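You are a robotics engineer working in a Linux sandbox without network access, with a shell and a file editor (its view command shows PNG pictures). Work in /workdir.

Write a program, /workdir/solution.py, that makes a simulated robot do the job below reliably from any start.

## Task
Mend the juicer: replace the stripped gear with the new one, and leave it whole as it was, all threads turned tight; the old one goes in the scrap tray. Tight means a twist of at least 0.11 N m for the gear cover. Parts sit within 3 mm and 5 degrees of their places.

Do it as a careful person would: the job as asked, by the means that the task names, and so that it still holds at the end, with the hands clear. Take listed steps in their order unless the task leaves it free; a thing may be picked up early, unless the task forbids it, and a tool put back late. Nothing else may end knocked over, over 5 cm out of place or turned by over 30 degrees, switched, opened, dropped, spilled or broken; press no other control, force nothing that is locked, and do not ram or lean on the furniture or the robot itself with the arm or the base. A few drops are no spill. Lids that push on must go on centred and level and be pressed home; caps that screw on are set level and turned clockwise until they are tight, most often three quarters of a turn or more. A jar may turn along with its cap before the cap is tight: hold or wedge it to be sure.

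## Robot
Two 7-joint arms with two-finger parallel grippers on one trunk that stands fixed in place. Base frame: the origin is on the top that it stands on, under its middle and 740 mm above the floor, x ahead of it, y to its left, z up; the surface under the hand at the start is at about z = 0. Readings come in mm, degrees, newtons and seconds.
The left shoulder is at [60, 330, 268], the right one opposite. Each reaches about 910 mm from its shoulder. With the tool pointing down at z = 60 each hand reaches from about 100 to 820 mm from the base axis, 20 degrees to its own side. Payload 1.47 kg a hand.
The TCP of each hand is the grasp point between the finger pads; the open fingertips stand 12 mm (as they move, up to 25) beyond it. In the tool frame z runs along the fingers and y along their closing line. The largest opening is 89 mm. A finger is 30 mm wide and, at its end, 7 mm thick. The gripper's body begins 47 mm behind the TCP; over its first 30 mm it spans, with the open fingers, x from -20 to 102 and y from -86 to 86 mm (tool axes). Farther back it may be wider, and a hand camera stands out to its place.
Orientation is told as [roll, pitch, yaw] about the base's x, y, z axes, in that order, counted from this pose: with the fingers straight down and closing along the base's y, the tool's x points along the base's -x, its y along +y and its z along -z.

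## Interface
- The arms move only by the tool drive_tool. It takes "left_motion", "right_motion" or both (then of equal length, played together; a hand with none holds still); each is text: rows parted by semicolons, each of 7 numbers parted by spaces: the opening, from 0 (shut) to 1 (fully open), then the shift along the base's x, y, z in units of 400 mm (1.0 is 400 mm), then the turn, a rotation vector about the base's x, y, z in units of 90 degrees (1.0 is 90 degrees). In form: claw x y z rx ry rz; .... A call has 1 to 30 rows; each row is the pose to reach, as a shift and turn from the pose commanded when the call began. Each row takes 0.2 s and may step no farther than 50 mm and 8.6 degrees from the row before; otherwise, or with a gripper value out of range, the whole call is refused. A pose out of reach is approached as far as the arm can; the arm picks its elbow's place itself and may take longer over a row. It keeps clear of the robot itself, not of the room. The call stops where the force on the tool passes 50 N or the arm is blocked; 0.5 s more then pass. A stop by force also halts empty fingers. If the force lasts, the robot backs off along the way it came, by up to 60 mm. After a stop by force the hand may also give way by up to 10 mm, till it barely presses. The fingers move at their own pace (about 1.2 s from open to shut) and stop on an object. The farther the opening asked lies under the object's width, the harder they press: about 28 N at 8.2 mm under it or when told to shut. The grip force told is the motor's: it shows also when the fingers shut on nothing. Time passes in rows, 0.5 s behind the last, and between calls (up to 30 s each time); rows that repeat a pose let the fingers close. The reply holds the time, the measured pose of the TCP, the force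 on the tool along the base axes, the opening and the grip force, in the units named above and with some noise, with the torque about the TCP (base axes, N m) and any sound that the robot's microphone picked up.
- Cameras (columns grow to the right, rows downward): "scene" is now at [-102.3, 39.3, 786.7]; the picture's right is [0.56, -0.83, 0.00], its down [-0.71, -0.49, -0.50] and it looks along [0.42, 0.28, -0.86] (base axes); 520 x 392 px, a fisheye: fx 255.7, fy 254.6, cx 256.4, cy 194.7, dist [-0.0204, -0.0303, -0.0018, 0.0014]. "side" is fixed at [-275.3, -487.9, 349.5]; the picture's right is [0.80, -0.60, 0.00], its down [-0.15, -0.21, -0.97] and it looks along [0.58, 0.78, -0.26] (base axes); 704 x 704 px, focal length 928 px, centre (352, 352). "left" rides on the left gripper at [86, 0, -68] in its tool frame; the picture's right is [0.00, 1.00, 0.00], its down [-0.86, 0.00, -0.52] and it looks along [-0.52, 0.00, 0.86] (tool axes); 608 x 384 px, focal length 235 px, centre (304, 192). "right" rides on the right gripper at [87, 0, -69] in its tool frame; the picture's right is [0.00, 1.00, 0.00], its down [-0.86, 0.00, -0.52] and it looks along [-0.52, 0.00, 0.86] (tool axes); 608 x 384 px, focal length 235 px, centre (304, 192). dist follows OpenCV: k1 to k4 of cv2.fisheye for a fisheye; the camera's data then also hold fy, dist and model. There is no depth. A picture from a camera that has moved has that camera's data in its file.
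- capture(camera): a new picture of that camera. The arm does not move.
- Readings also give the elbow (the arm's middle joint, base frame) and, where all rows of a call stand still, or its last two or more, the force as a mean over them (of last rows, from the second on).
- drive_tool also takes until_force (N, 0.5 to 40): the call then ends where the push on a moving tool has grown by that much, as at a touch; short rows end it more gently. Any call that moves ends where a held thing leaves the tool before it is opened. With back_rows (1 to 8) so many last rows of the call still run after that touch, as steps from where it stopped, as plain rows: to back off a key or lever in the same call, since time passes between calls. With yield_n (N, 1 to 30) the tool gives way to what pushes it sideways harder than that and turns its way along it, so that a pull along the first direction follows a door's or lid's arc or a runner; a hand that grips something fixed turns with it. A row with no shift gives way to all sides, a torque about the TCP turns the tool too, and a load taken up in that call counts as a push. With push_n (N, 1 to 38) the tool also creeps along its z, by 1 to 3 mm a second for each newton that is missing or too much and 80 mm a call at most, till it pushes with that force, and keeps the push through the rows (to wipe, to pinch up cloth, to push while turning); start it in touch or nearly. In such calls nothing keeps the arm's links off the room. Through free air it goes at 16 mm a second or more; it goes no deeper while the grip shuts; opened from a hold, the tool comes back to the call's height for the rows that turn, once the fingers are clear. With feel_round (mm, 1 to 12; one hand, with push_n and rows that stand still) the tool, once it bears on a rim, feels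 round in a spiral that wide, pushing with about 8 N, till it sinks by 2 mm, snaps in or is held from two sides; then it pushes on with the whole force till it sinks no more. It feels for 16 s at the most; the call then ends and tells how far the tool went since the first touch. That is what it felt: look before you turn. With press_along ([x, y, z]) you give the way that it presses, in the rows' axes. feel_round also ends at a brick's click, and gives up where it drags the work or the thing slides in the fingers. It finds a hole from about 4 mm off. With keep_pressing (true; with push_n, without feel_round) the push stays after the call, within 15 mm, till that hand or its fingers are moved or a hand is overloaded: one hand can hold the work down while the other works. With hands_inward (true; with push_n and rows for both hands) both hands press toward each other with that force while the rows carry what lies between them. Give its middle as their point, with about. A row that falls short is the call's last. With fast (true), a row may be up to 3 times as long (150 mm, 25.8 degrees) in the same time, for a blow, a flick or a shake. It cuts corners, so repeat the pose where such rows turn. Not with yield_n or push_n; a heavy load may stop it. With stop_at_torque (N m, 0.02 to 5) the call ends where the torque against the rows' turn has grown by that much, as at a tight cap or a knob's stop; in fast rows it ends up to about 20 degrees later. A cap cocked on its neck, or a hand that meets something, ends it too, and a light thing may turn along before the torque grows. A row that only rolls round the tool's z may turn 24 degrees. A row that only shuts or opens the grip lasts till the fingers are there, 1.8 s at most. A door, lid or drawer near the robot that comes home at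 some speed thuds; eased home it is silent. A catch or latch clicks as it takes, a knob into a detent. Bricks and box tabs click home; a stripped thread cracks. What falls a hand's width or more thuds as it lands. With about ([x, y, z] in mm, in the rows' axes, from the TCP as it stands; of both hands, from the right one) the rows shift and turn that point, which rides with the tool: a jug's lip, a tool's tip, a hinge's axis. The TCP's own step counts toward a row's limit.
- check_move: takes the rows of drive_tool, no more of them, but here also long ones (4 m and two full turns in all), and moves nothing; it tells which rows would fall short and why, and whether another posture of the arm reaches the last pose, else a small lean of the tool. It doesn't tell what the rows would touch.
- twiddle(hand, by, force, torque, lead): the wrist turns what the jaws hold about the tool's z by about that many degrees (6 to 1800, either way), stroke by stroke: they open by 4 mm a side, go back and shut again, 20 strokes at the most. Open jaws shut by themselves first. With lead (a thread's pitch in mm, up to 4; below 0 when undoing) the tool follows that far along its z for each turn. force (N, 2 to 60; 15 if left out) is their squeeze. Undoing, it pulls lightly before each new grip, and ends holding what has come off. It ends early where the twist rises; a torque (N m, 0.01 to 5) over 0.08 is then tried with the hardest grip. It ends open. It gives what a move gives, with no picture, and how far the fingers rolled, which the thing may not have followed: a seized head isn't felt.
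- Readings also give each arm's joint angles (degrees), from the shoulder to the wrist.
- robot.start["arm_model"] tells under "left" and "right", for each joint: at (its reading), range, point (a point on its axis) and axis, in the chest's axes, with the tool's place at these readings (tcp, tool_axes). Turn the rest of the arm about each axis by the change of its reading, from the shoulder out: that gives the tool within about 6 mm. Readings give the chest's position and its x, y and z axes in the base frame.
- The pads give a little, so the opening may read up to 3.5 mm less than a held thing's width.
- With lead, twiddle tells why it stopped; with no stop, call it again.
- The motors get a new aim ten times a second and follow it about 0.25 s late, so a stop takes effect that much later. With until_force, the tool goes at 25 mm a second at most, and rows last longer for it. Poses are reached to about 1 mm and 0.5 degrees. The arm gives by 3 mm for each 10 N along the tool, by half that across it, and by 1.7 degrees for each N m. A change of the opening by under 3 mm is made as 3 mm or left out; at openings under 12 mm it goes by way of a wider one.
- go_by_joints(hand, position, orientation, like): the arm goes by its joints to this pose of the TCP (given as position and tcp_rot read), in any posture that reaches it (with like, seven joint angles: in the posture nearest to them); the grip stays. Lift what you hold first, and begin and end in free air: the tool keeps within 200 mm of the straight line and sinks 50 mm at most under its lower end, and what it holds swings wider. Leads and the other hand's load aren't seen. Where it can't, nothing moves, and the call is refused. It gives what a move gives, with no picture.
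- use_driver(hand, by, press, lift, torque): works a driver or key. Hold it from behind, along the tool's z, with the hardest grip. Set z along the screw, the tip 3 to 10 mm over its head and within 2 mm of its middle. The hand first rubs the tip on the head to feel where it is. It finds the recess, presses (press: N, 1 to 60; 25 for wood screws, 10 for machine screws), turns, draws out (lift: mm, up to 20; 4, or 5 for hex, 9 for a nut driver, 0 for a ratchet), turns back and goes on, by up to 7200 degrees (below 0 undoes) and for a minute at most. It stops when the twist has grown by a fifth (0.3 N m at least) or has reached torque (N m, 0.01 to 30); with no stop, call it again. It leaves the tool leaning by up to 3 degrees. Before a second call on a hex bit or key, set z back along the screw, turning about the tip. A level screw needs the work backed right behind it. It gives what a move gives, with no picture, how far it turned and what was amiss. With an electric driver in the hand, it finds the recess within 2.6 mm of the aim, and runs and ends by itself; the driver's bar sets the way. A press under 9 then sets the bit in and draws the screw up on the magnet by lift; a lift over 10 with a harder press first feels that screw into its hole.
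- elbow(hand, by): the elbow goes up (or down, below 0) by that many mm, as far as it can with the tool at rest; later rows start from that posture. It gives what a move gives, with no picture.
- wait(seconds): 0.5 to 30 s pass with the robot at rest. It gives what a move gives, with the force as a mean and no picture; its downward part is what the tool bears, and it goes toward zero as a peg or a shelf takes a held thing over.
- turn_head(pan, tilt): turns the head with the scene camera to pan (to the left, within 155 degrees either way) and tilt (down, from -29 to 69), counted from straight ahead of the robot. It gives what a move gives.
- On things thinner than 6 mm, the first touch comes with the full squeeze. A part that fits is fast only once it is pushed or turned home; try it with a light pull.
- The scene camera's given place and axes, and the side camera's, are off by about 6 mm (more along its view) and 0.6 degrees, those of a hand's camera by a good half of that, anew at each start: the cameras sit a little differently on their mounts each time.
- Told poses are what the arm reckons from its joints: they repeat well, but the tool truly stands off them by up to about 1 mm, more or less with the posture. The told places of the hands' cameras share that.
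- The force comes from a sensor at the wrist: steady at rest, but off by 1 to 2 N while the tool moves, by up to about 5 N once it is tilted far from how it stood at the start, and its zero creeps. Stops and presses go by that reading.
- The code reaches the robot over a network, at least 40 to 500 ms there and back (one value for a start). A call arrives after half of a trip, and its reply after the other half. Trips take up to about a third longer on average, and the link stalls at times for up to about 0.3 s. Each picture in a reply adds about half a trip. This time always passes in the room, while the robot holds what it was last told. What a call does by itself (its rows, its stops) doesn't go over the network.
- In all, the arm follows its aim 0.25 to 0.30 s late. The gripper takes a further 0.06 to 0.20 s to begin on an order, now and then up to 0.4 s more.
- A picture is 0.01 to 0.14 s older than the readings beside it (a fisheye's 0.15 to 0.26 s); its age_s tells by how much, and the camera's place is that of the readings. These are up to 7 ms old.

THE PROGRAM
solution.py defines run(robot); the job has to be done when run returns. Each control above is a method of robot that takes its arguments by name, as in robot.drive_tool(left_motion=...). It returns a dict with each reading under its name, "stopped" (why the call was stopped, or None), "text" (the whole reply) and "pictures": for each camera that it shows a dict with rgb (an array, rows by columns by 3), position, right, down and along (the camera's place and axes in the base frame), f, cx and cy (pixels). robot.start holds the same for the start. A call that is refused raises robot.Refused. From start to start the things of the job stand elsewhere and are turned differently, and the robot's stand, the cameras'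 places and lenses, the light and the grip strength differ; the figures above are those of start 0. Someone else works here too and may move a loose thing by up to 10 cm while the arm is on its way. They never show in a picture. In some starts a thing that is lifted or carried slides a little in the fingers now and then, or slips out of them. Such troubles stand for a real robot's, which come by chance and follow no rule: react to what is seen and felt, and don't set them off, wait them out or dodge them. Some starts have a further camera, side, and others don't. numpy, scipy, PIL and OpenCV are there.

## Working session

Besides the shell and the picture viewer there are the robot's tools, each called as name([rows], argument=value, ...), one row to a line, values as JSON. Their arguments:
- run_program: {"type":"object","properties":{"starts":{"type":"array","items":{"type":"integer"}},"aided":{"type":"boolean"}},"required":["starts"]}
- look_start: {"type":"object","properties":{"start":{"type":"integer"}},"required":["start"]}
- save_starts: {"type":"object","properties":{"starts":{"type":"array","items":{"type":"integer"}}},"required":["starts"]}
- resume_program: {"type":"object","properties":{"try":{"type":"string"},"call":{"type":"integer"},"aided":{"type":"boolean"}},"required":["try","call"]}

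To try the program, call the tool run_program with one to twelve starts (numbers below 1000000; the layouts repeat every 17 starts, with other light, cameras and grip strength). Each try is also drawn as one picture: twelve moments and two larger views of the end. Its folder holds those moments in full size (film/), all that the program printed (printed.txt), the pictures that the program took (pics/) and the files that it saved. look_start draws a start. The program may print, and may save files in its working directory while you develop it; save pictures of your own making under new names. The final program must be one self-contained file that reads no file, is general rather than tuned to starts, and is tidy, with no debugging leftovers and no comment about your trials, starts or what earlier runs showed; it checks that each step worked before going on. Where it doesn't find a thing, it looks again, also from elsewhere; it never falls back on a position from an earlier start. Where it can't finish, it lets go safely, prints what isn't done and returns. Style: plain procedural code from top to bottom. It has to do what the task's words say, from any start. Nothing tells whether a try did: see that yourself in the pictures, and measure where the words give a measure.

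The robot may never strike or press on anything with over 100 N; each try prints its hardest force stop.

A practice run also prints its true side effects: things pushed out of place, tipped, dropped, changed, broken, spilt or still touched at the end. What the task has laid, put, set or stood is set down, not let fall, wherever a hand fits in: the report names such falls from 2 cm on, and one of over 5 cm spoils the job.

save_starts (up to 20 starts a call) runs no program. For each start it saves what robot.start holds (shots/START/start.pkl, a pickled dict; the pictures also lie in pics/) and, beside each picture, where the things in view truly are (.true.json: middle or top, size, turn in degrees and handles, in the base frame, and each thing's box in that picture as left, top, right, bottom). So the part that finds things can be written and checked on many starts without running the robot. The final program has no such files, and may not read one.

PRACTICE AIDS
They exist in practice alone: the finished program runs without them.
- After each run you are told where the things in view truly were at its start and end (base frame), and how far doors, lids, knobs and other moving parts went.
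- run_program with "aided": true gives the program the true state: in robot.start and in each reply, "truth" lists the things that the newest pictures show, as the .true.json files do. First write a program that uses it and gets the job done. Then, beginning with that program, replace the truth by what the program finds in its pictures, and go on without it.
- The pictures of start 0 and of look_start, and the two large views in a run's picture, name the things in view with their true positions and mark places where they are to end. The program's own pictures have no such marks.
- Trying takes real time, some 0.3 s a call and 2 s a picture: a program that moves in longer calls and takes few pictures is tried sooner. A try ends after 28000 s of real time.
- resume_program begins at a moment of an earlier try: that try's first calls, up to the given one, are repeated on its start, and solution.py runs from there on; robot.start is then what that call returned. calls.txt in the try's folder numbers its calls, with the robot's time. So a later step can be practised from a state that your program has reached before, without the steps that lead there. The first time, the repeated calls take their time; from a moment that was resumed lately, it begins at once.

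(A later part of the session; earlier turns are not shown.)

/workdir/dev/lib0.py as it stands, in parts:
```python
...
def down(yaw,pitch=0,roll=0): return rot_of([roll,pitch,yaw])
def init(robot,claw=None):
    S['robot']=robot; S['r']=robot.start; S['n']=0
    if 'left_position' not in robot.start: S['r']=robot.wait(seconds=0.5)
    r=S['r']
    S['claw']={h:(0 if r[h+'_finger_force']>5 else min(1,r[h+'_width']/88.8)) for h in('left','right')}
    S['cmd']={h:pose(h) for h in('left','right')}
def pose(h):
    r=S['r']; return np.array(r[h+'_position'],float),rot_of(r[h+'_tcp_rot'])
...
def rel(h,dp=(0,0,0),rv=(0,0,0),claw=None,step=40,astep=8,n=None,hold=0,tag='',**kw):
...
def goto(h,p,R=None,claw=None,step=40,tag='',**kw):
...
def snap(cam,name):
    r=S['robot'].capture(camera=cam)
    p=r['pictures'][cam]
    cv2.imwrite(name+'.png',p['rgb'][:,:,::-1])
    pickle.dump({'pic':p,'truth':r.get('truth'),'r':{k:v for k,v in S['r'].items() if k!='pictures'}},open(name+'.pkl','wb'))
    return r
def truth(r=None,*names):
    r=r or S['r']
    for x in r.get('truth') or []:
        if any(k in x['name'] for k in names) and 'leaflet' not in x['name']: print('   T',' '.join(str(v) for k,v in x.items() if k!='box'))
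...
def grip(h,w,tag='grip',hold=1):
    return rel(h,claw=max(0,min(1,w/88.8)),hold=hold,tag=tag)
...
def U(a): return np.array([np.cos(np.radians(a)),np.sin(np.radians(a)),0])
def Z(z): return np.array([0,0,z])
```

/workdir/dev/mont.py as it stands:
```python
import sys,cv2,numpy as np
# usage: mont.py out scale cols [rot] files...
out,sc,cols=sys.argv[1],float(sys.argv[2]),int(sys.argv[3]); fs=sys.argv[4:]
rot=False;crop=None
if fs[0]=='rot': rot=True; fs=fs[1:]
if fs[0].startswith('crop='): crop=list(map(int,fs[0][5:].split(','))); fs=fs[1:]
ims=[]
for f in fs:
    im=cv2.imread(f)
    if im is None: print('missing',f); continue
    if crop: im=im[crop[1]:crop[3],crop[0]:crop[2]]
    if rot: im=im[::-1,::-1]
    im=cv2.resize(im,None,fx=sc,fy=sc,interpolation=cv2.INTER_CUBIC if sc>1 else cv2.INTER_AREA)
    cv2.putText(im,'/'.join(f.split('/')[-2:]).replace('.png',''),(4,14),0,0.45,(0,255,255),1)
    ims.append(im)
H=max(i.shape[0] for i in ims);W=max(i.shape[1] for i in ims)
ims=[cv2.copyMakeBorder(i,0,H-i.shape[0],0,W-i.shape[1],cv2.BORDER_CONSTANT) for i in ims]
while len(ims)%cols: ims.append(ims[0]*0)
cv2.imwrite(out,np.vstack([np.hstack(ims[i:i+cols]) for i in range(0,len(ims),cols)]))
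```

View /workdir/pics/a.png

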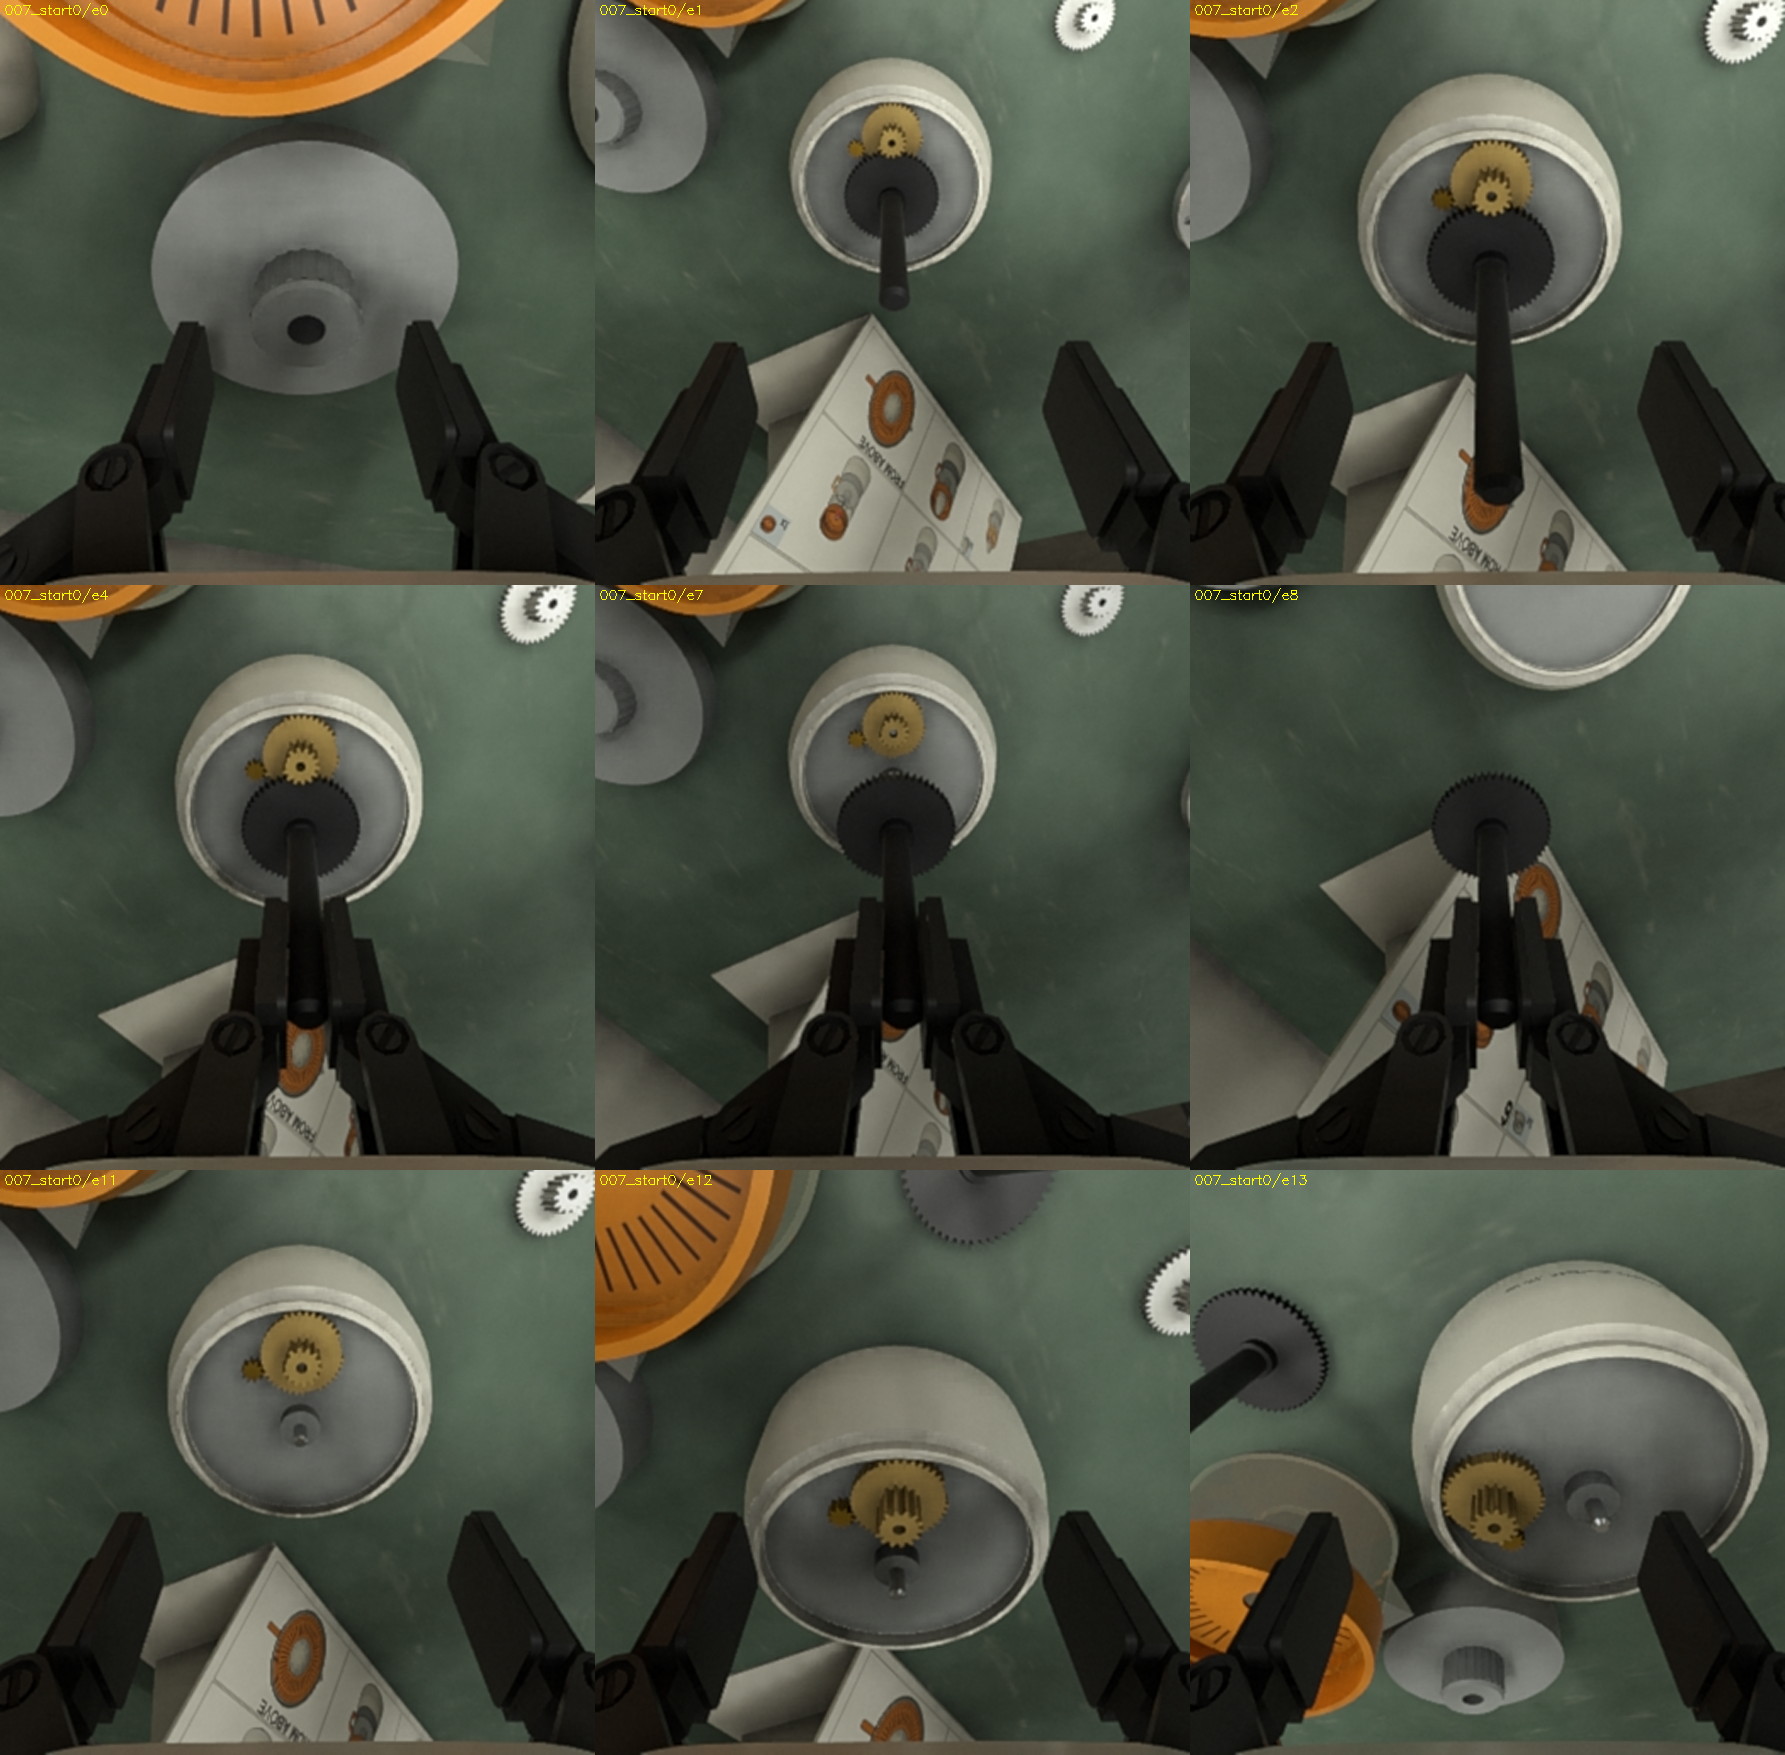

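```bash
cd /workdir; cat > dev/e7.py <<'EOF'
def run(robot):
    init(robot)
    h='right'
    C=np.array([311,192.7,0.])
    G=C+U(-114)*34
    goto(h,G+Z(120),down(66),claw=0.35,hold=1)
    goto(h,G+Z(96),down(66),hold=1)
    grip(h,0)
    snap(h,'f0')
    for i in range(3):
        rel(h,[0,0,4],hold=2,tag='lift')
    rel(h,[0,0,25],hold=2,tag='lift')
    truth(snap(h,'f1'),'strip')
    goto(h,G+Z(190))
    goto(h,[185,-50,190],down(66))
    goto(h,[185,-50,50],down(66))
    rel(h,[0,0,-25],step=3,until_force=3)
    grip(h,30)
    truth(snap(h,'f2'),'strip')
    rel(h,[0,0,140])
    goto(h,G+Z(190))
    goto(h,G+Z(100),claw=1,hold=1)
    snap(h,'f3')
    goto(h,G+Z(100)+U(66)*50,claw=1,hold=1)
    snap(h,'f4')
    goto(h,G+Z(190))
    N=np.array([165,159,0.])
    goto(h,N+Z(190),down(110),claw=0.35)
    goto(h,N+Z(60),hold=1)
    goto(h,N+Z(34),hold=1)
    grip(h,0)
    truth(snap(h,'f5'),'new')
    goto(h,N+Z(190))
    goto(h,G+Z(190),down(66))
    goto(h,G+Z(120),hold=2)
    truth(snap(h,'f6'),'new')
    rel(h,[0,0,-28],step=2,until_force=3)
    truth(snap(h,'f7'),'new')
EOF
cat dev/lib0.py dev/e7.py > solution.py; tail -1 runs/007_start0/calls.txt
```

```text
155 192.1 s capture
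```

resume_program(try="007_start0", call=151, aided=true)

```text
start 0: the program ran to its end; ended at 226 s after 33 calls; force stops 0; side effects: press gear is still touched; picture: runs/008_start0/film.png
truly, at the start (base frame, mm): juicer base middle [310.0, 192.0, 40.0], turned -115.0 degrees; new gear middle [165.0, 159.0, 10.0], turned -47.0 degrees; juice jug middle [306.0, 182.0, 115.0], turned -115.0 degrees; strainer middle [310.0, 192.0, 147.0], turned -115.0 degrees; juicing cone middle [310.0, 192.0, 165.0], turned -115.0 degrees; gear cover middle [310.0, 192.0, 87.0], turned -115.0 degrees; press scrap top [185.0, -50.0, 4.0], turned -90.0 degrees; juicer leaflet middle [464.0, 534.0, 133.0], turned -85.0 degrees; scrap tray middle [185.0, -50.0, 13.0], turned -90.0 degrees; ring gear middle [220.0, -200.0, 29.0], turned -90.0 degrees
truly, at the end (base frame, mm): juicer base middle [311.0, 193.0, 40.0], turned -114.0 degrees; new gear middle [297.0, 162.0, 86.0], turned -87.0 degrees; drive gear middle [230.0, 81.0, 52.0], turned -114.0 degrees; juice jug middle [324.0, 11.0, 26.0], turned -115.0 degrees; strainer middle [330.0, 22.0, 58.0], turned -115.0 degrees; juicing cone middle [420.0, -59.0, 26.0], turned -116.0 degrees; gear cover middle [454.0, 81.0, 25.0], turned 140.0 degrees; stripped gear middle [185.0, -49.0, 14.0], turned -99.0 degrees; press scrap top [185.0, -50.0, 4.0], turned -90.0 degrees; scrap tray middle [185.0, -50.0, 13.0], turned -90.0 degrees; juicer leaflet middle [464.0, 534.0, 133.0], turned -85.0 degrees; ring gear middle [220.0, -200.0, 29.0], turned -90.0 degrees; planet carrier middle [265.0, -260.0, 23.0], turned -90.0 degrees; wear plate middle [175.0, -260.0, 23.0], turned -90.0 degrees
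was asked; the commanded pose now lies on the row's line, as far along as the tool got"]
grip t 204.8 r [185.9, -49.2, 34.8] [0.0, -0.1, 65.9] F [-0.5, -0.4, 0.2] M [0.05, -0.08, -0.01] w 30.4 0.0 J7 -130.3
   T stripped gear [185.0, -49.0, 14.0] [33.0, 33.0, 19.0] -99.0 0 [4.0, 23.0]
 t 206.3 r [185.6, -50.2, 175.2] [0.0, -0.3, 65.9] F [-0.7, -0.4, -0.6] M [0.05, -0.1, -0.02] w 30.4 0.0 J7 -137.6
 t 208.3 r [297.9, 162.2, 189.8] [0.0, 0.1, 65.9] F [-1.3, -0.7, -0.7] M [0.1, -0.19, -0.01] w 30.4 0.1 J7 -149.6
 t 210.2 r [298.1, 161.9, 100.1] [-0.1, 0.0, 65.8] F [-0.6, -0.5, -0.1] M [0.06, -0.09, -0.01] w 88.8 0.0 J7 -146.1
 t 211.5 r [318.1, 207.9, 100.2] [0.0, 0.1, 65.8] F [-0.6, -0.5, -0.1] M [0.07, -0.09, -0.01] w 88.8 0.0 J7 -149.7
 t 212.8 r [298.2, 161.4, 190.0] [-0.1, -0.2, 65.8] F [-0.4, -1.0, -0.7] M [0.14, -0.08, -0.01] w 88.8 0.1 J7 -149.5
 t 214.6 r [176.5, 159.1, 190.0] [-0.3, -0.1, 106.3] F [-0.6, -0.4, -0.4] M [0.06, -0.09, -0.01] w 31.2 0.1 J7 -173.0
   >> ['right hand out of reach, approached as far as the arm can: row 6 (row 6: the arm would meet the other arm; short by 11.0 mm and 4.0 degrees)']
 t 216.2 r [164.8, 159.3, 60.3] [-0.2, 0.0, 106.2] F [-0.2, -0.1, -0.1] M [0.01, -0.03, -0.01] w 31.2 0.1 J7 -166.6
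 t 217.2 r [165.5, 159.5, 33.6] [-0.2, -0.1, 106.1] F [-0.5, -1.2, -0.2] M [0.18, -0.07, -0.01] w 31.2 0.1 J7 -165.7
grip t 218.8 r [165.5, 159.5, 33.5] [-0.2, -0.1, 106.1] F [-0.3, -1.3, -0.3] M [0.18, -0.05, -0.01] w 13.3 27.8 J7 -165.7
   T new gear [165.0, 159.0, 10.0] [33.0, 33.0, 19.0] -47.0 0 [0.0, 19.0]
 t 220.3 r [165.4, 159.1, 161.2] [-0.2, -0.1, 106.1] F [-0.6, -0.4, -0.3] M [0.06, -0.09, -0.01] w 13.3 27.6 J7 -170.9
   >> ['right hand out of reach, approached as far as the arm can: row 4 (row 4: the arm would meet the other arm; short by 29.0 mm and 0.0 degrees)']
 t 222.1 r [297.4, 161.9, 189.6] [0.3, 0.0, 66.1] F [-0.3, -0.9, -0.1] M [0.12, -0.04, -0.01] w 13.3 28.2 J7 -150.2
 t 223.5 r [297.0, 161.5, 119.2] [0.3, 0.0, 66.2] F [-0.4, -0.4, 0.1] M [0.05, -0.07, -0.01] w 13.3 27.7 J7 -147.4
   T new gear [296.0, 161.0, 95.0] [33.0, 33.0, 19.0] -87.0 1 [86.0, 105.0]
 t 225.7 r [298.0, 161.9, 109.7] [0.2, 0.0, 66.2] F [0.2, -0.1, -0.7] M [0.04, -0.08, -0.01] w 13.3 28.1 J7 -147.2
   >> ["stopped in row 7 (right hand): the force on the tool changed by as much as was asked; the commanded pose now lies on the row's line, as far along as the tool got"]
   T new gear [297.0, 162.0, 86.0] [33.0, 33.0, 19.0] -87.0 1 [76.0, 96.0]
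```

```bash
cd /workdir; R=runs/008_start0; grep -v -e '>>' $R/printed.txt | head -13| cut -c1-130;  python3 dev/mont.py pics/a.png 2.4 3 crop=190,110,430,330 $R/f0.png $R/f1.png $R/f3.png $R/f4.png $R/f5.png $R/f6.png $R/f7.png $R/f2.png
```

```text
 t 189.3 r [298.1, 161.6, 120.7] [0.0, 0.1, 65.9] F [-0.5, -0.3, 0.1] M [0.03, -0.07, -0.01] w 30.8 0.1 J7 -146.6
 t 190.3 r [297.4, 162.0, 96.5] [0.0, 0.1, 65.9] F [-0.3, -0.3, 0.2] M [0.03, -0.05, -0.01] w 30.8 0.0 J7 -145.7
grip t 191.9 r [297.7, 161.8, 96.5] [-0.1, 0.1, 65.9] F [-0.5, -0.4, 0.0] M [0.03, -0.09, -0.01] w 13.3 27.9 J7 -145.8
lift t 193.2 r [297.9, 161.9, 100.5] [-0.1, 0.1, 65.9] F [0.0, -0.4, -0.2] M [0.04, -0.02, -0.01] w 13.3 27.9 J7 -145.9
lift t 194.4 r [297.9, 161.8, 104.6] [-0.1, 0.1, 65.9] F [-0.3, -0.2, -0.2] M [0.0, -0.05, -0.01] w 13.3 28.3 J7 -146.1
lift t 195.6 r [297.7, 162.0, 108.5] [-0.1, 0.1, 65.9] F [-0.8, -0.8, -0.2] M [0.09, -0.13, -0.02] w 13.3 27.6 J7 -146.2
lift t 196.8 r [297.8, 161.6, 133.7] [0.0, -0.1, 65.8] F [-0.2, -0.1, -0.1] M [0.01, -0.03, -0.01] w 13.3 28.2 J7 -146.8
   T stripped gear [297.0, 162.0, 109.0] [33.0, 33.0, 19.0] -114.0 0 [99.0, 118.0]
 t 197.9 r [297.6, 161.9, 190.5] [0.0, -0.1, 65.8] F [-0.5, -0.1, -0.3] M [0.01, -0.08, -0.02] w 13.3 27.7 J7 -149.2
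 t 199.7 r [185.6, -49.6, 190.0] [-0.1, -0.2, 65.8] F [-0.5, 0.2, -0.5] M [-0.03, -0.07, -0.01] w 13.3 28.2 J7 -137.9
 t 201.3 r [185.4, -50.3, 50.4] [0.0, -0.1, 65.8] F [-0.2, -0.3, -0.2] M [0.04, -0.03, -0.01] w 12.7 27.5 J7 -131.6
 t 203.4 r [185.9, -49.2, 34.8] [0.0, -0.1, 65.9] F [-0.2, -0.5, 0.9] M [0.06, -0.06, -0.01] w 12.7 27.6 J7 -130.3
grip t 204.8 r [185.9, -49.2, 34.8] [0.0, -0.1, 65.9] F [-0.5, -0.4, 0.2] M [0.05, -0.08, -0.01] w 30.4 0.0 J7 -130.3
```

View /workdir/pics/a.png

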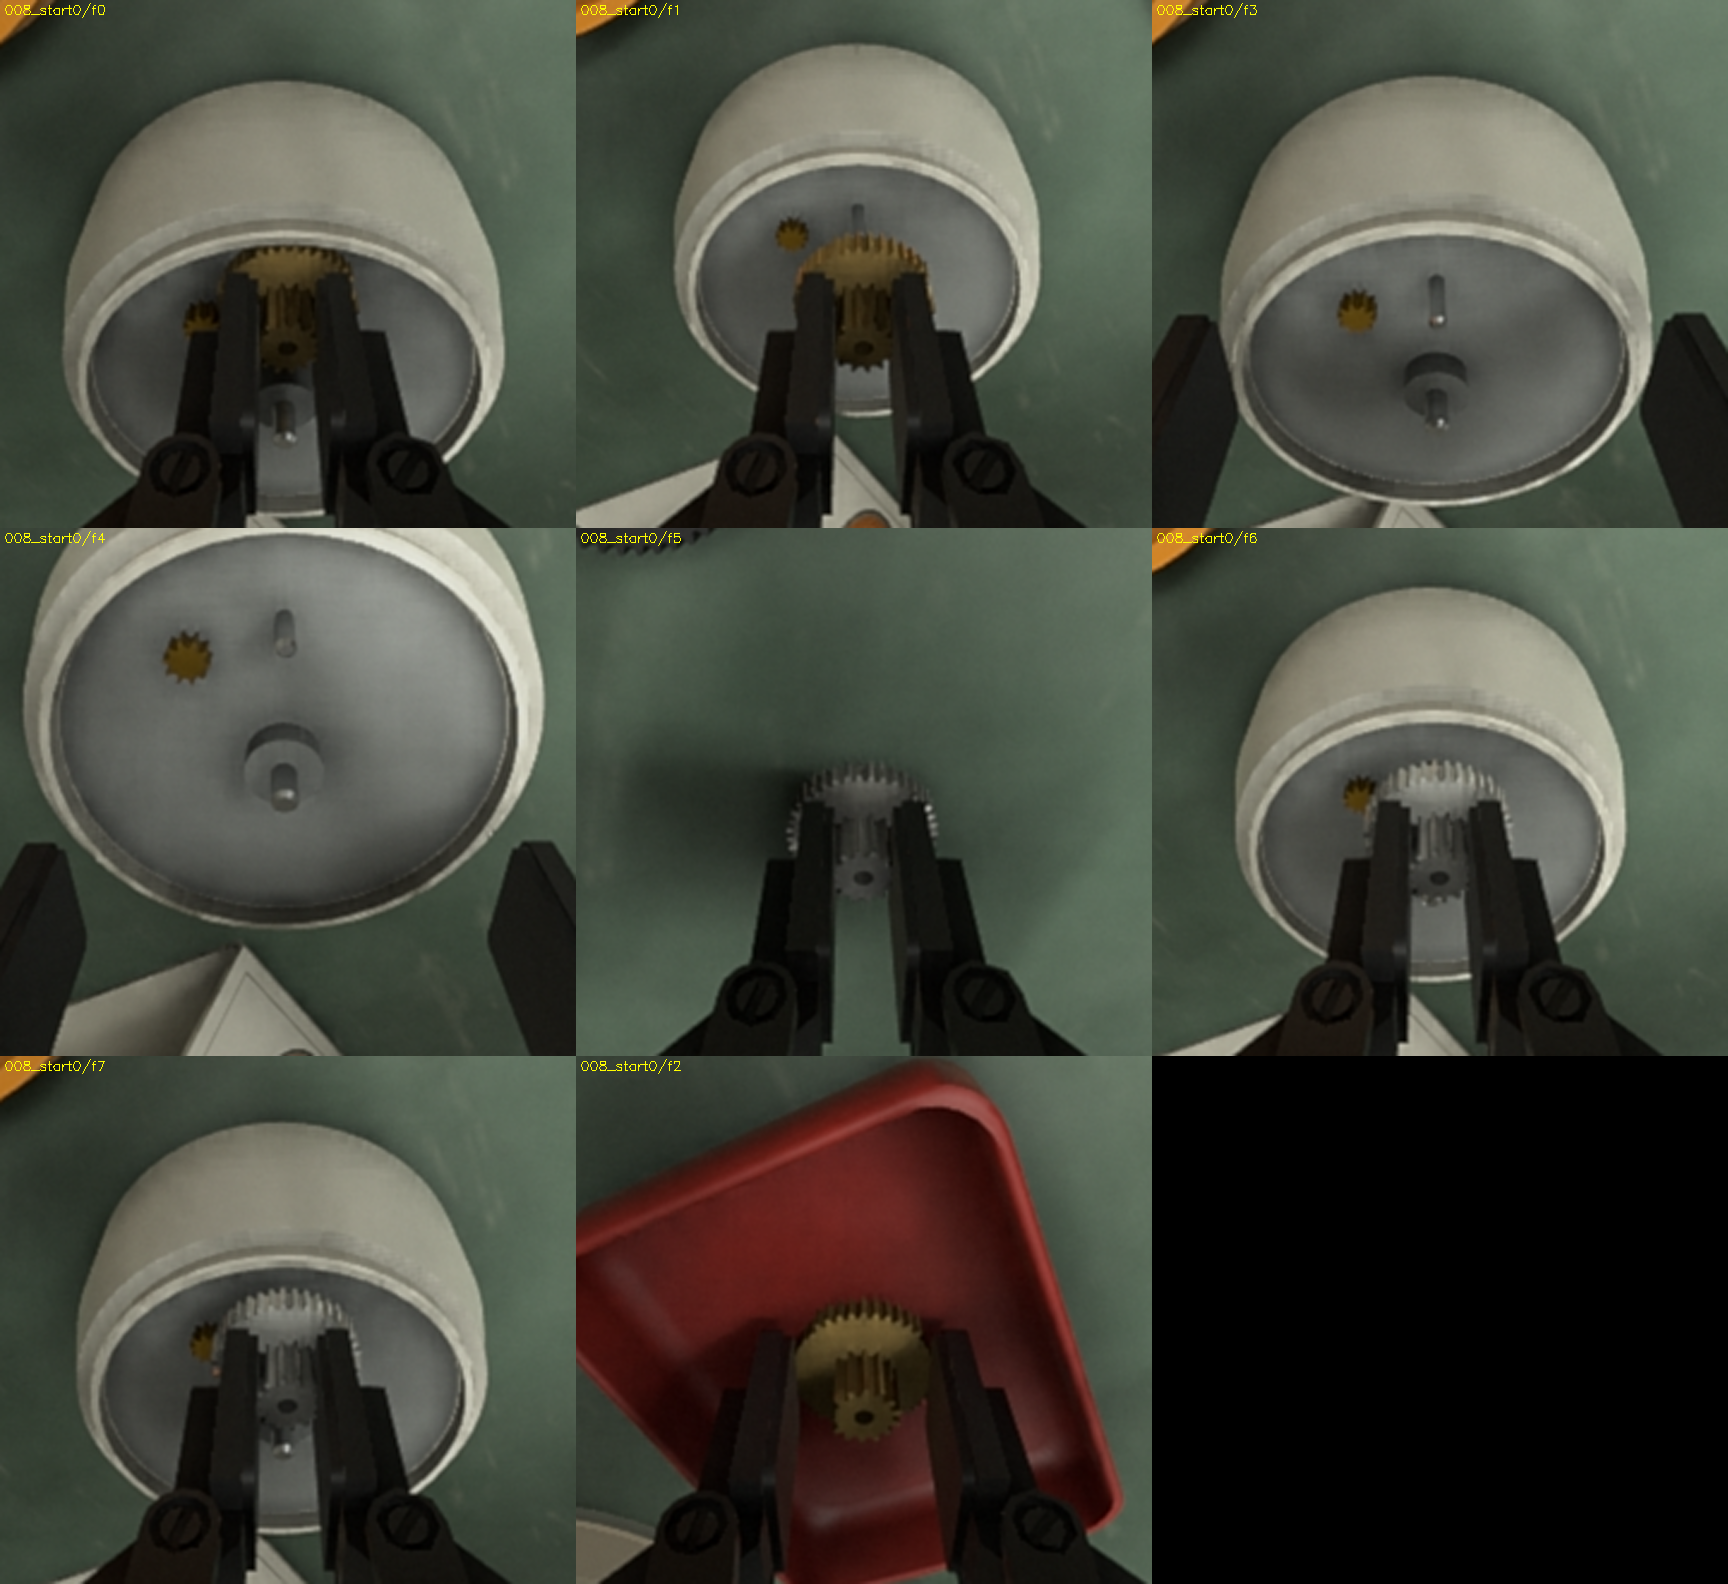

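```bash
cd /workdir; cat > dev/e8.py <<'EOF'
def run(robot):
    init(robot)
    h='right'
    r=rel(h,n=2,push_n=6,feel_round=3,tag='feel')
    truth(snap(h,'g0'),'new','base')
    r=rel(h,n=5,push_n=5,tag='push')
    truth(snap(h,'g1'),'new','base')
    for a in (4,4,4,-12):
        r=rel(h,rv=[0,0,a],n=5,push_n=4,tag='turn')
        truth(r,'new','base')
    truth(snap(h,'g2'),'new','base')
EOF
cat dev/lib0.py dev/e8.py > solution.py; tail -1 runs/008_start0/calls.txt
```

```text
184 225.7 s capture
```

resume_program(try="008_start0", call=183, aided=true)

```text
start 0: the program ran to its end; ended at 240 s after 9 calls; force stops 0; side effects: press gear is still touched; picture: runs/009_start0/film.png
truly, at the start (base frame, mm): juicer base middle [310.0, 192.0, 40.0], turned -115.0 degrees; new gear middle [165.0, 159.0, 10.0], turned -47.0 degrees; juice jug middle [306.0, 182.0, 115.0], turned -115.0 degrees; strainer middle [310.0, 192.0, 147.0], turned -115.0 degrees; juicing cone middle [310.0, 192.0, 165.0], turned -115.0 degrees; gear cover middle [310.0, 192.0, 87.0], turned -115.0 degrees; press scrap top [185.0, -50.0, 4.0], turned -90.0 degrees; juicer leaflet middle [464.0, 534.0, 133.0], turned -85.0 degrees; scrap tray middle [185.0, -50.0, 13.0], turned -90.0 degrees; ring gear middle [220.0, -200.0, 29.0], turned -90.0 degrees
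truly, at the end (base frame, mm): juicer base middle [311.0, 193.0, 40.0], turned -114.0 degrees; new gear middle [297.0, 162.0, 72.0], turned -86.0 degrees; drive gear middle [230.0, 81.0, 52.0], turned -114.0 degrees; juice jug middle [324.0, 11.0, 26.0], turned -115.0 degrees; strainer middle [330.0, 22.0, 58.0], turned -115.0 degrees; juicing cone middle [420.0, -59.0, 26.0], turned -116.0 degrees; gear cover middle [454.0, 81.0, 25.0], turned 140.0 degrees; stripped gear middle [185.0, -49.0, 14.0], turned -114.0 degrees; press scrap top [185.0, -50.0, 4.0], turned -90.0 degrees; scrap tray middle [185.0, -50.0, 13.0], turned -90.0 degrees; juicer leaflet middle [464.0, 534.0, 133.0], turned -85.0 degrees; ring gear middle [220.0, -200.0, 29.0], turned -90.0 degrees; planet carrier middle [265.0, -260.0, 23.0], turned -90.0 degrees; wear plate middle [175.0, -260.0, 23.0], turned -90.0 degrees
feel t 232.2 r [298.2, 162.4, 99.7] [0.2, 0.4, 66.4] F [-0.3, -1.3, 1.0] M [0.1, -0.09, -0.01] w 13.3 28.1 J7 -147.6
   >> ['the right tool went since the first touch: [0.2, 0.3, 0.0]', 'stopped in row 2 (right hand): it sank and bears again, or is held from two sides; the commanded pose is now the measured one']
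   T juicer base [311.0, 193.0, 40.0] [136.0, 136.0, 80.0] -114.0 0 [0.0, 81.0]
   T new gear [297.0, 162.0, 72.0] [33.0, 33.0, 19.0] -87.0 0 [62.0, 81.0]
push t 233.9 r [298.3, 162.5, 99.7] [0.2, 0.4, 66.3] F [-0.7, -3.0, 4.1] M [0.06, -0.06, 0.0] w 13.3 28.1 J7 -147.6
   T juicer base [311.0, 193.0, 40.0] [136.0, 136.0, 80.0] -114.0 0 [0.0, 81.0]
   T new gear [297.0, 162.0, 72.0] [33.0, 33.0, 19.0] -87.0 0 [62.0, 81.0]
turn t 235.6 r [298.3, 162.6, 99.7] [0.2, 0.4, 70.2] F [-0.9, -2.9, 3.8] M [0.04, -0.11, -0.03] w 13.3 27.9 J7 -151.3
   T juicer base [311.0, 193.0, 40.0] [136.0, 136.0, 80.0] -114.0 0 [0.0, 81.0]
   T new gear [297.0, 162.0, 72.0] [33.0, 33.0, 19.0] -83.0 0 [62.0, 81.0]
turn t 237.2 r [298.2, 162.6, 99.7] [0.2, 0.5, 74.2] F [-0.2, -3.0, 3.6] M [0.07, -0.01, -0.02] w 13.3 27.8 J7 -155.1
   T juicer base [311.0, 193.0, 40.0] [136.0, 136.0, 80.0] -114.0 0 [0.0, 81.0]
   T new gear [297.0, 162.0, 72.0] [33.0, 33.0, 19.0] -79.0 0 [62.0, 81.0]
turn t 238.8 r [298.1, 162.6, 99.7] [0.1, 0.5, 78.3] F [-0.3, -2.5, 3.7] M [0.0, 0.0, -0.02] w 13.3 27.6 J7 -158.9
   T juicer base [311.0, 193.0, 40.0] [136.0, 136.0, 80.0] -114.0 0 [0.0, 81.0]
   T new gear [297.0, 162.0, 72.0] [33.0, 33.0, 19.0] -75.0 0 [62.0, 81.0]
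turn t 240.4 r [298.5, 162.6, 99.7] [0.1, 0.5, 66.5] F [-0.5, -2.4, 4.2] M [0.0, -0.02, 0.01] w 13.3 27.6 J7 -148.0
   T juicer base [311.0, 193.0, 40.0] [136.0, 136.0, 80.0] -114.0 0 [0.0, 81.0]
   T new gear [297.0, 162.0, 72.0] [33.0, 33.0, 19.0] -86.0 0 [62.0, 81.0]
   T juicer base [311.0, 193.0, 40.0] [136.0, 136.0, 80.0] -114.0 0 [0.0, 81.0]
   T new gear [297.0, 162.0, 72.0] [33.0, 33.0, 19.0] -86.0 0 [62.0, 81.0]
```

```bash
cd /workdir; R=runs/009_start0; python3 dev/mont.py pics/a.png 3.5 3 crop=230,160,390,300 runs/008_start0/f7.png $R/g0.png $R/g2.png; python3 - <<'EOF'
import pickle
for f in ['runs/008_start0/f5','runs/008_start0/f6','runs/008_start0/f7','runs/009_start0/g0']:
    d=pickle.load(open(f+'.pkl','rb')); print([t for t in d['truth'] if 'new' in t['name']], d['r']['right_position'])
EOF
```

```text
[{'name': 'new gear', 'centre': [165.0, 159.0, 10.0], 'size': [33.0, 33.0, 19.0], 'yaw': -47.0, 'tilt': 0, 'foot_top_z': [0.0, 19.0]}] [165.5, 159.5, 33.5]
[{'name': 'new gear', 'centre': [296.0, 161.0, 95.0], 'size': [33.0, 33.0, 19.0], 'yaw': -87.0, 'tilt': 1, 'foot_top_z': [86.0, 105.0]}] [297.0, 161.5, 119.2]
[{'name': 'new gear', 'centre': [297.0, 162.0, 86.0], 'size': [33.0, 33.0, 19.0], 'yaw': -87.0, 'tilt': 1, 'foot_top_z': [76.0, 96.0]}] [298.0, 161.9, 109.7]
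[{'name': 'new gear', 'centre': [297.0, 162.0, 72.0], 'size': [33.0, 33.0, 19.0], 'yaw': -87.0, 'tilt': 0, 'foot_top_z': [62.0, 81.0]}] [298.2, 162.4, 99.7]
```

View /workdir/pics/a.png

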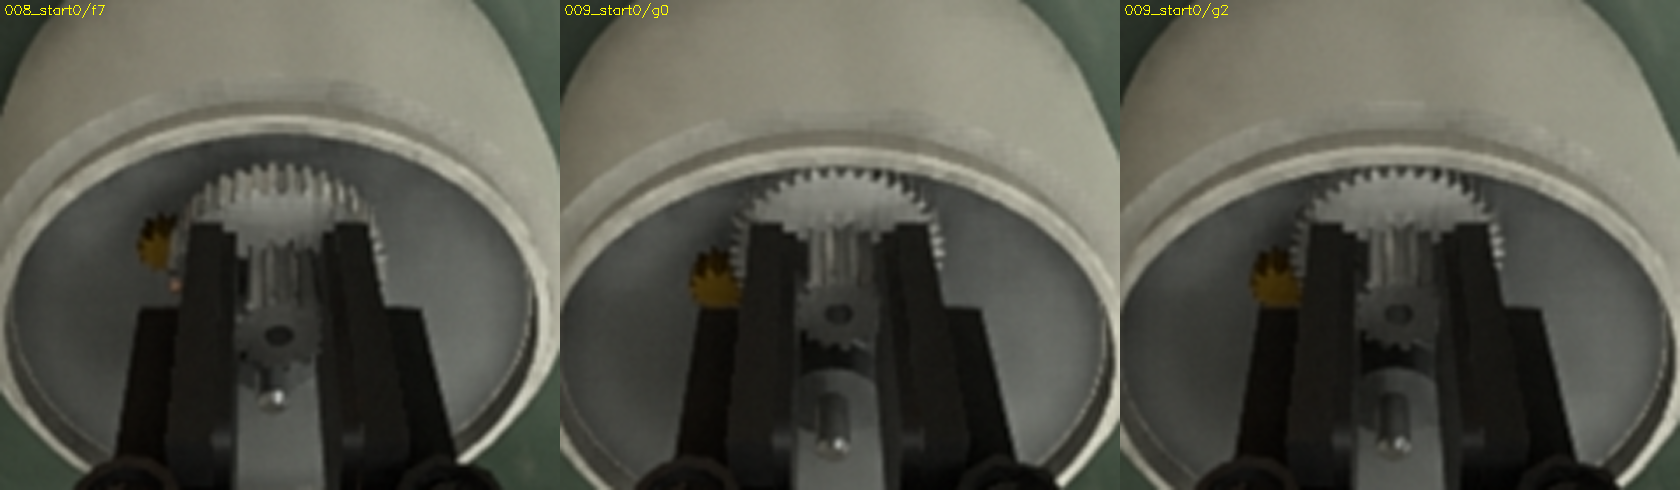

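```bash
cd /workdir; cat >> dev/lib0.py <<'EOF'
def tr(r,name):
    for x in r.get('truth') or []:
        if x['name']==name: return x
def exact(h,p,n=3):
    for i in range(n):
        e=np.array(p)-pose(h)[0]
        if np.hypot(*e[:2])<0.25: break
        rel(h,[e[0],e[1],0],hold=2,tag='exact')
EOF
cat > dev/e9.py <<'EOF'
def run(robot):
    init(robot)
    h='right'
    G=np.array([298.0,162.0,0])
    for a,d in [(0,0),(66,0.7),(66,1.4),(246,0.7),(246,1.4),(156,0.7),(156,1.4),(-24,0.7),(-24,1.4),(66,2.2),(156,2.2)]:
        P=G+U(a)*d
        goto(h,P+Z(116),hold=1,step=5)
        exact(h,P+Z(116))
        r=rel(h,[0,0,-24],step=1.5,until_force=7,tag='PUSH %d %.1f'%(a,d))
        truth(r,'new','base')
        rel(h,[0,0,116-pose(h)[0][2]],step=5,hold=1)
EOF
cat dev/lib0.py dev/e9.py > solution.py; tail -1 runs/008_start0/calls.txt
```

```text
184 225.7 s capture
```

resume_program(try="008_start0", call=182, aided=true)

```text
start 0: the program ran to its end; ended at 305 s after 61 calls; force stops 0; side effects: press gear is still touched; picture: runs/010_start0/film.png
truly, at the start (base frame, mm): juicer base middle [310.0, 192.0, 40.0], turned -115.0 degrees; new gear middle [165.0, 159.0, 10.0], turned -47.0 degrees; juice jug middle [306.0, 182.0, 115.0], turned -115.0 degrees; strainer middle [310.0, 192.0, 147.0], turned -115.0 degrees; juicing cone middle [310.0, 192.0, 165.0], turned -115.0 degrees; gear cover middle [310.0, 192.0, 87.0], turned -115.0 degrees; press scrap top [185.0, -50.0, 4.0], turned -90.0 degrees; juicer leaflet middle [464.0, 534.0, 133.0], turned -85.0 degrees; scrap tray middle [185.0, -50.0, 13.0], turned -90.0 degrees; ring gear middle [220.0, -200.0, 29.0], turned -90.0 degrees
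truly, at the end (base frame, mm): juicer base middle [311.0, 193.0, 40.0], turned -114.0 degrees; new gear middle [294.0, 162.0, 90.0], turned -91.0 degrees; drive gear middle [230.0, 81.0, 52.0], turned -114.0 degrees; juice jug middle [324.0, 11.0, 26.0], turned -115.0 degrees; strainer middle [330.0, 22.0, 58.0], turned -115.0 degrees; juicing cone middle [420.0, -59.0, 26.0], turned -116.0 degrees; gear cover middle [454.0, 81.0, 25.0], turned 140.0 degrees; stripped gear middle [185.0, -49.0, 14.0], turned -101.0 degrees; press scrap top [185.0, -50.0, 4.0], turned -90.0 degrees; scrap tray middle [185.0, -50.0, 13.0], turned -90.0 degrees; juicer leaflet middle [464.0, 534.0, 133.0], turned -85.0 degrees; ring gear middle [220.0, -200.0, 29.0], turned -90.0 degrees; planet carrier middle [265.0, -260.0, 23.0], turned -90.0 degrees; wear plate middle [175.0, -260.0, 23.0], turned -90.0 degrees
ce on the tool changed by as much as was asked; the commanded pose now lies on the row's line, as far along as the tool got"]
   T juicer base [311.0, 193.0, 40.0] [136.0, 136.0, 80.0] -114.0 0 [0.0, 81.0]
   T new gear [298.0, 162.0, 86.0] [33.0, 33.0, 19.0] -90.0 5 [75.0, 98.0]
 t 290.6 r [299.6, 161.3, 116.0] [0.2, -0.1, 66.3] F [-0.8, -0.1, -0.2] M [0.01, -0.12, -0.02] w 13.3 28.0 J7 -148.4
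 t 291.6 r [298.6, 163.8, 116.1] [0.3, -0.1, 66.3] F [-0.6, -0.7, 0.1] M [0.1, -0.1, -0.02] w 13.3 27.9 J7 -148.3
exact t 292.8 r [298.6, 163.8, 116.1] [0.3, -0.1, 66.3] F [-0.7, -0.7, -0.1] M [0.1, -0.11, -0.02] w 13.3 28.0 J7 -148.3
exact t 294.0 r [299.3, 164.4, 115.9] [0.3, -0.1, 66.3] F [-0.8, -1.2, -0.3] M [0.17, -0.13, -0.02] w 13.3 27.8 J7 -148.4
exact t 295.2 r [298.3, 164.0, 115.7] [0.2, -0.1, 66.3] F [-0.6, -0.8, -0.1] M [0.11, -0.09, -0.02] w 13.3 28.0 J7 -148.3
PUSH 66 2.2 t 297.0 r [298.8, 164.0, 112.9] [0.3, -0.1, 66.3] F [-0.5, -1.0, 0.0] M [0.13, -0.08, -0.01] w 13.3 28.4 J7 -148.3
   >> ["stopped in row 6 (right hand): the force on the tool changed by as much as was asked; the commanded pose now lies on the row's line, as far along as the tool got"]
   T juicer base [311.0, 193.0, 40.0] [136.0, 136.0, 80.0] -114.0 0 [0.0, 81.0]
   T new gear [297.0, 163.0, 86.0] [33.0, 33.0, 19.0] -91.0 9 [74.0, 99.0]
 t 298.0 r [298.7, 164.0, 116.3] [0.2, -0.1, 66.3] F [-1.2, -0.5, -0.8] M [0.06, -0.17, -0.02] w 13.3 27.7 J7 -148.4
 t 299.0 r [296.2, 162.1, 116.1] [0.2, -0.1, 66.3] F [-1.0, -0.4, -0.7] M [0.06, -0.14, -0.02] w 13.3 27.6 J7 -148.1
exact t 300.2 r [295.7, 163.8, 116.1] [0.3, -0.1, 66.3] F [-1.1, -0.7, -0.5] M [0.09, -0.16, -0.02] w 13.3 28.2 J7 -148.1
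exact t 301.4 r [296.5, 162.8, 116.1] [0.2, -0.1, 66.3] F [-0.9, -0.5, -0.1] M [0.06, -0.13, -0.02] w 13.3 28.1 J7 -148.1
exact t 302.6 r [295.5, 162.1, 115.9] [0.2, -0.1, 66.3] F [-0.7, -0.2, -0.3] M [0.02, -0.11, -0.01] w 13.3 27.9 J7 -148.0
PUSH 156 2.2 t 304.2 r [295.7, 163.0, 114.4] [0.3, -0.1, 66.3] F [-0.7, 0.0, 0.4] M [0.0, -0.1, -0.01] w 13.3 27.7 J7 -148.0
   >> ["stopped in row 5 (right hand): the force on the tool changed by as much as was asked; the commanded pose now lies on the row's line, as far along as the tool got"]
   T juicer base [311.0, 193.0, 40.0] [136.0, 136.0, 80.0] -114.0 0 [0.0, 81.0]
   T new gear [294.0, 162.0, 88.0] [33.0, 33.0, 19.0] -91.0 9 [75.0, 101.0]
 t 305.2 r [295.7, 163.0, 116.0] [0.2, -0.1, 66.3] F [-0.7, -0.5, -0.2] M [0.06, -0.1, -0.01] w 13.3 28.3 J7 -148.1
```

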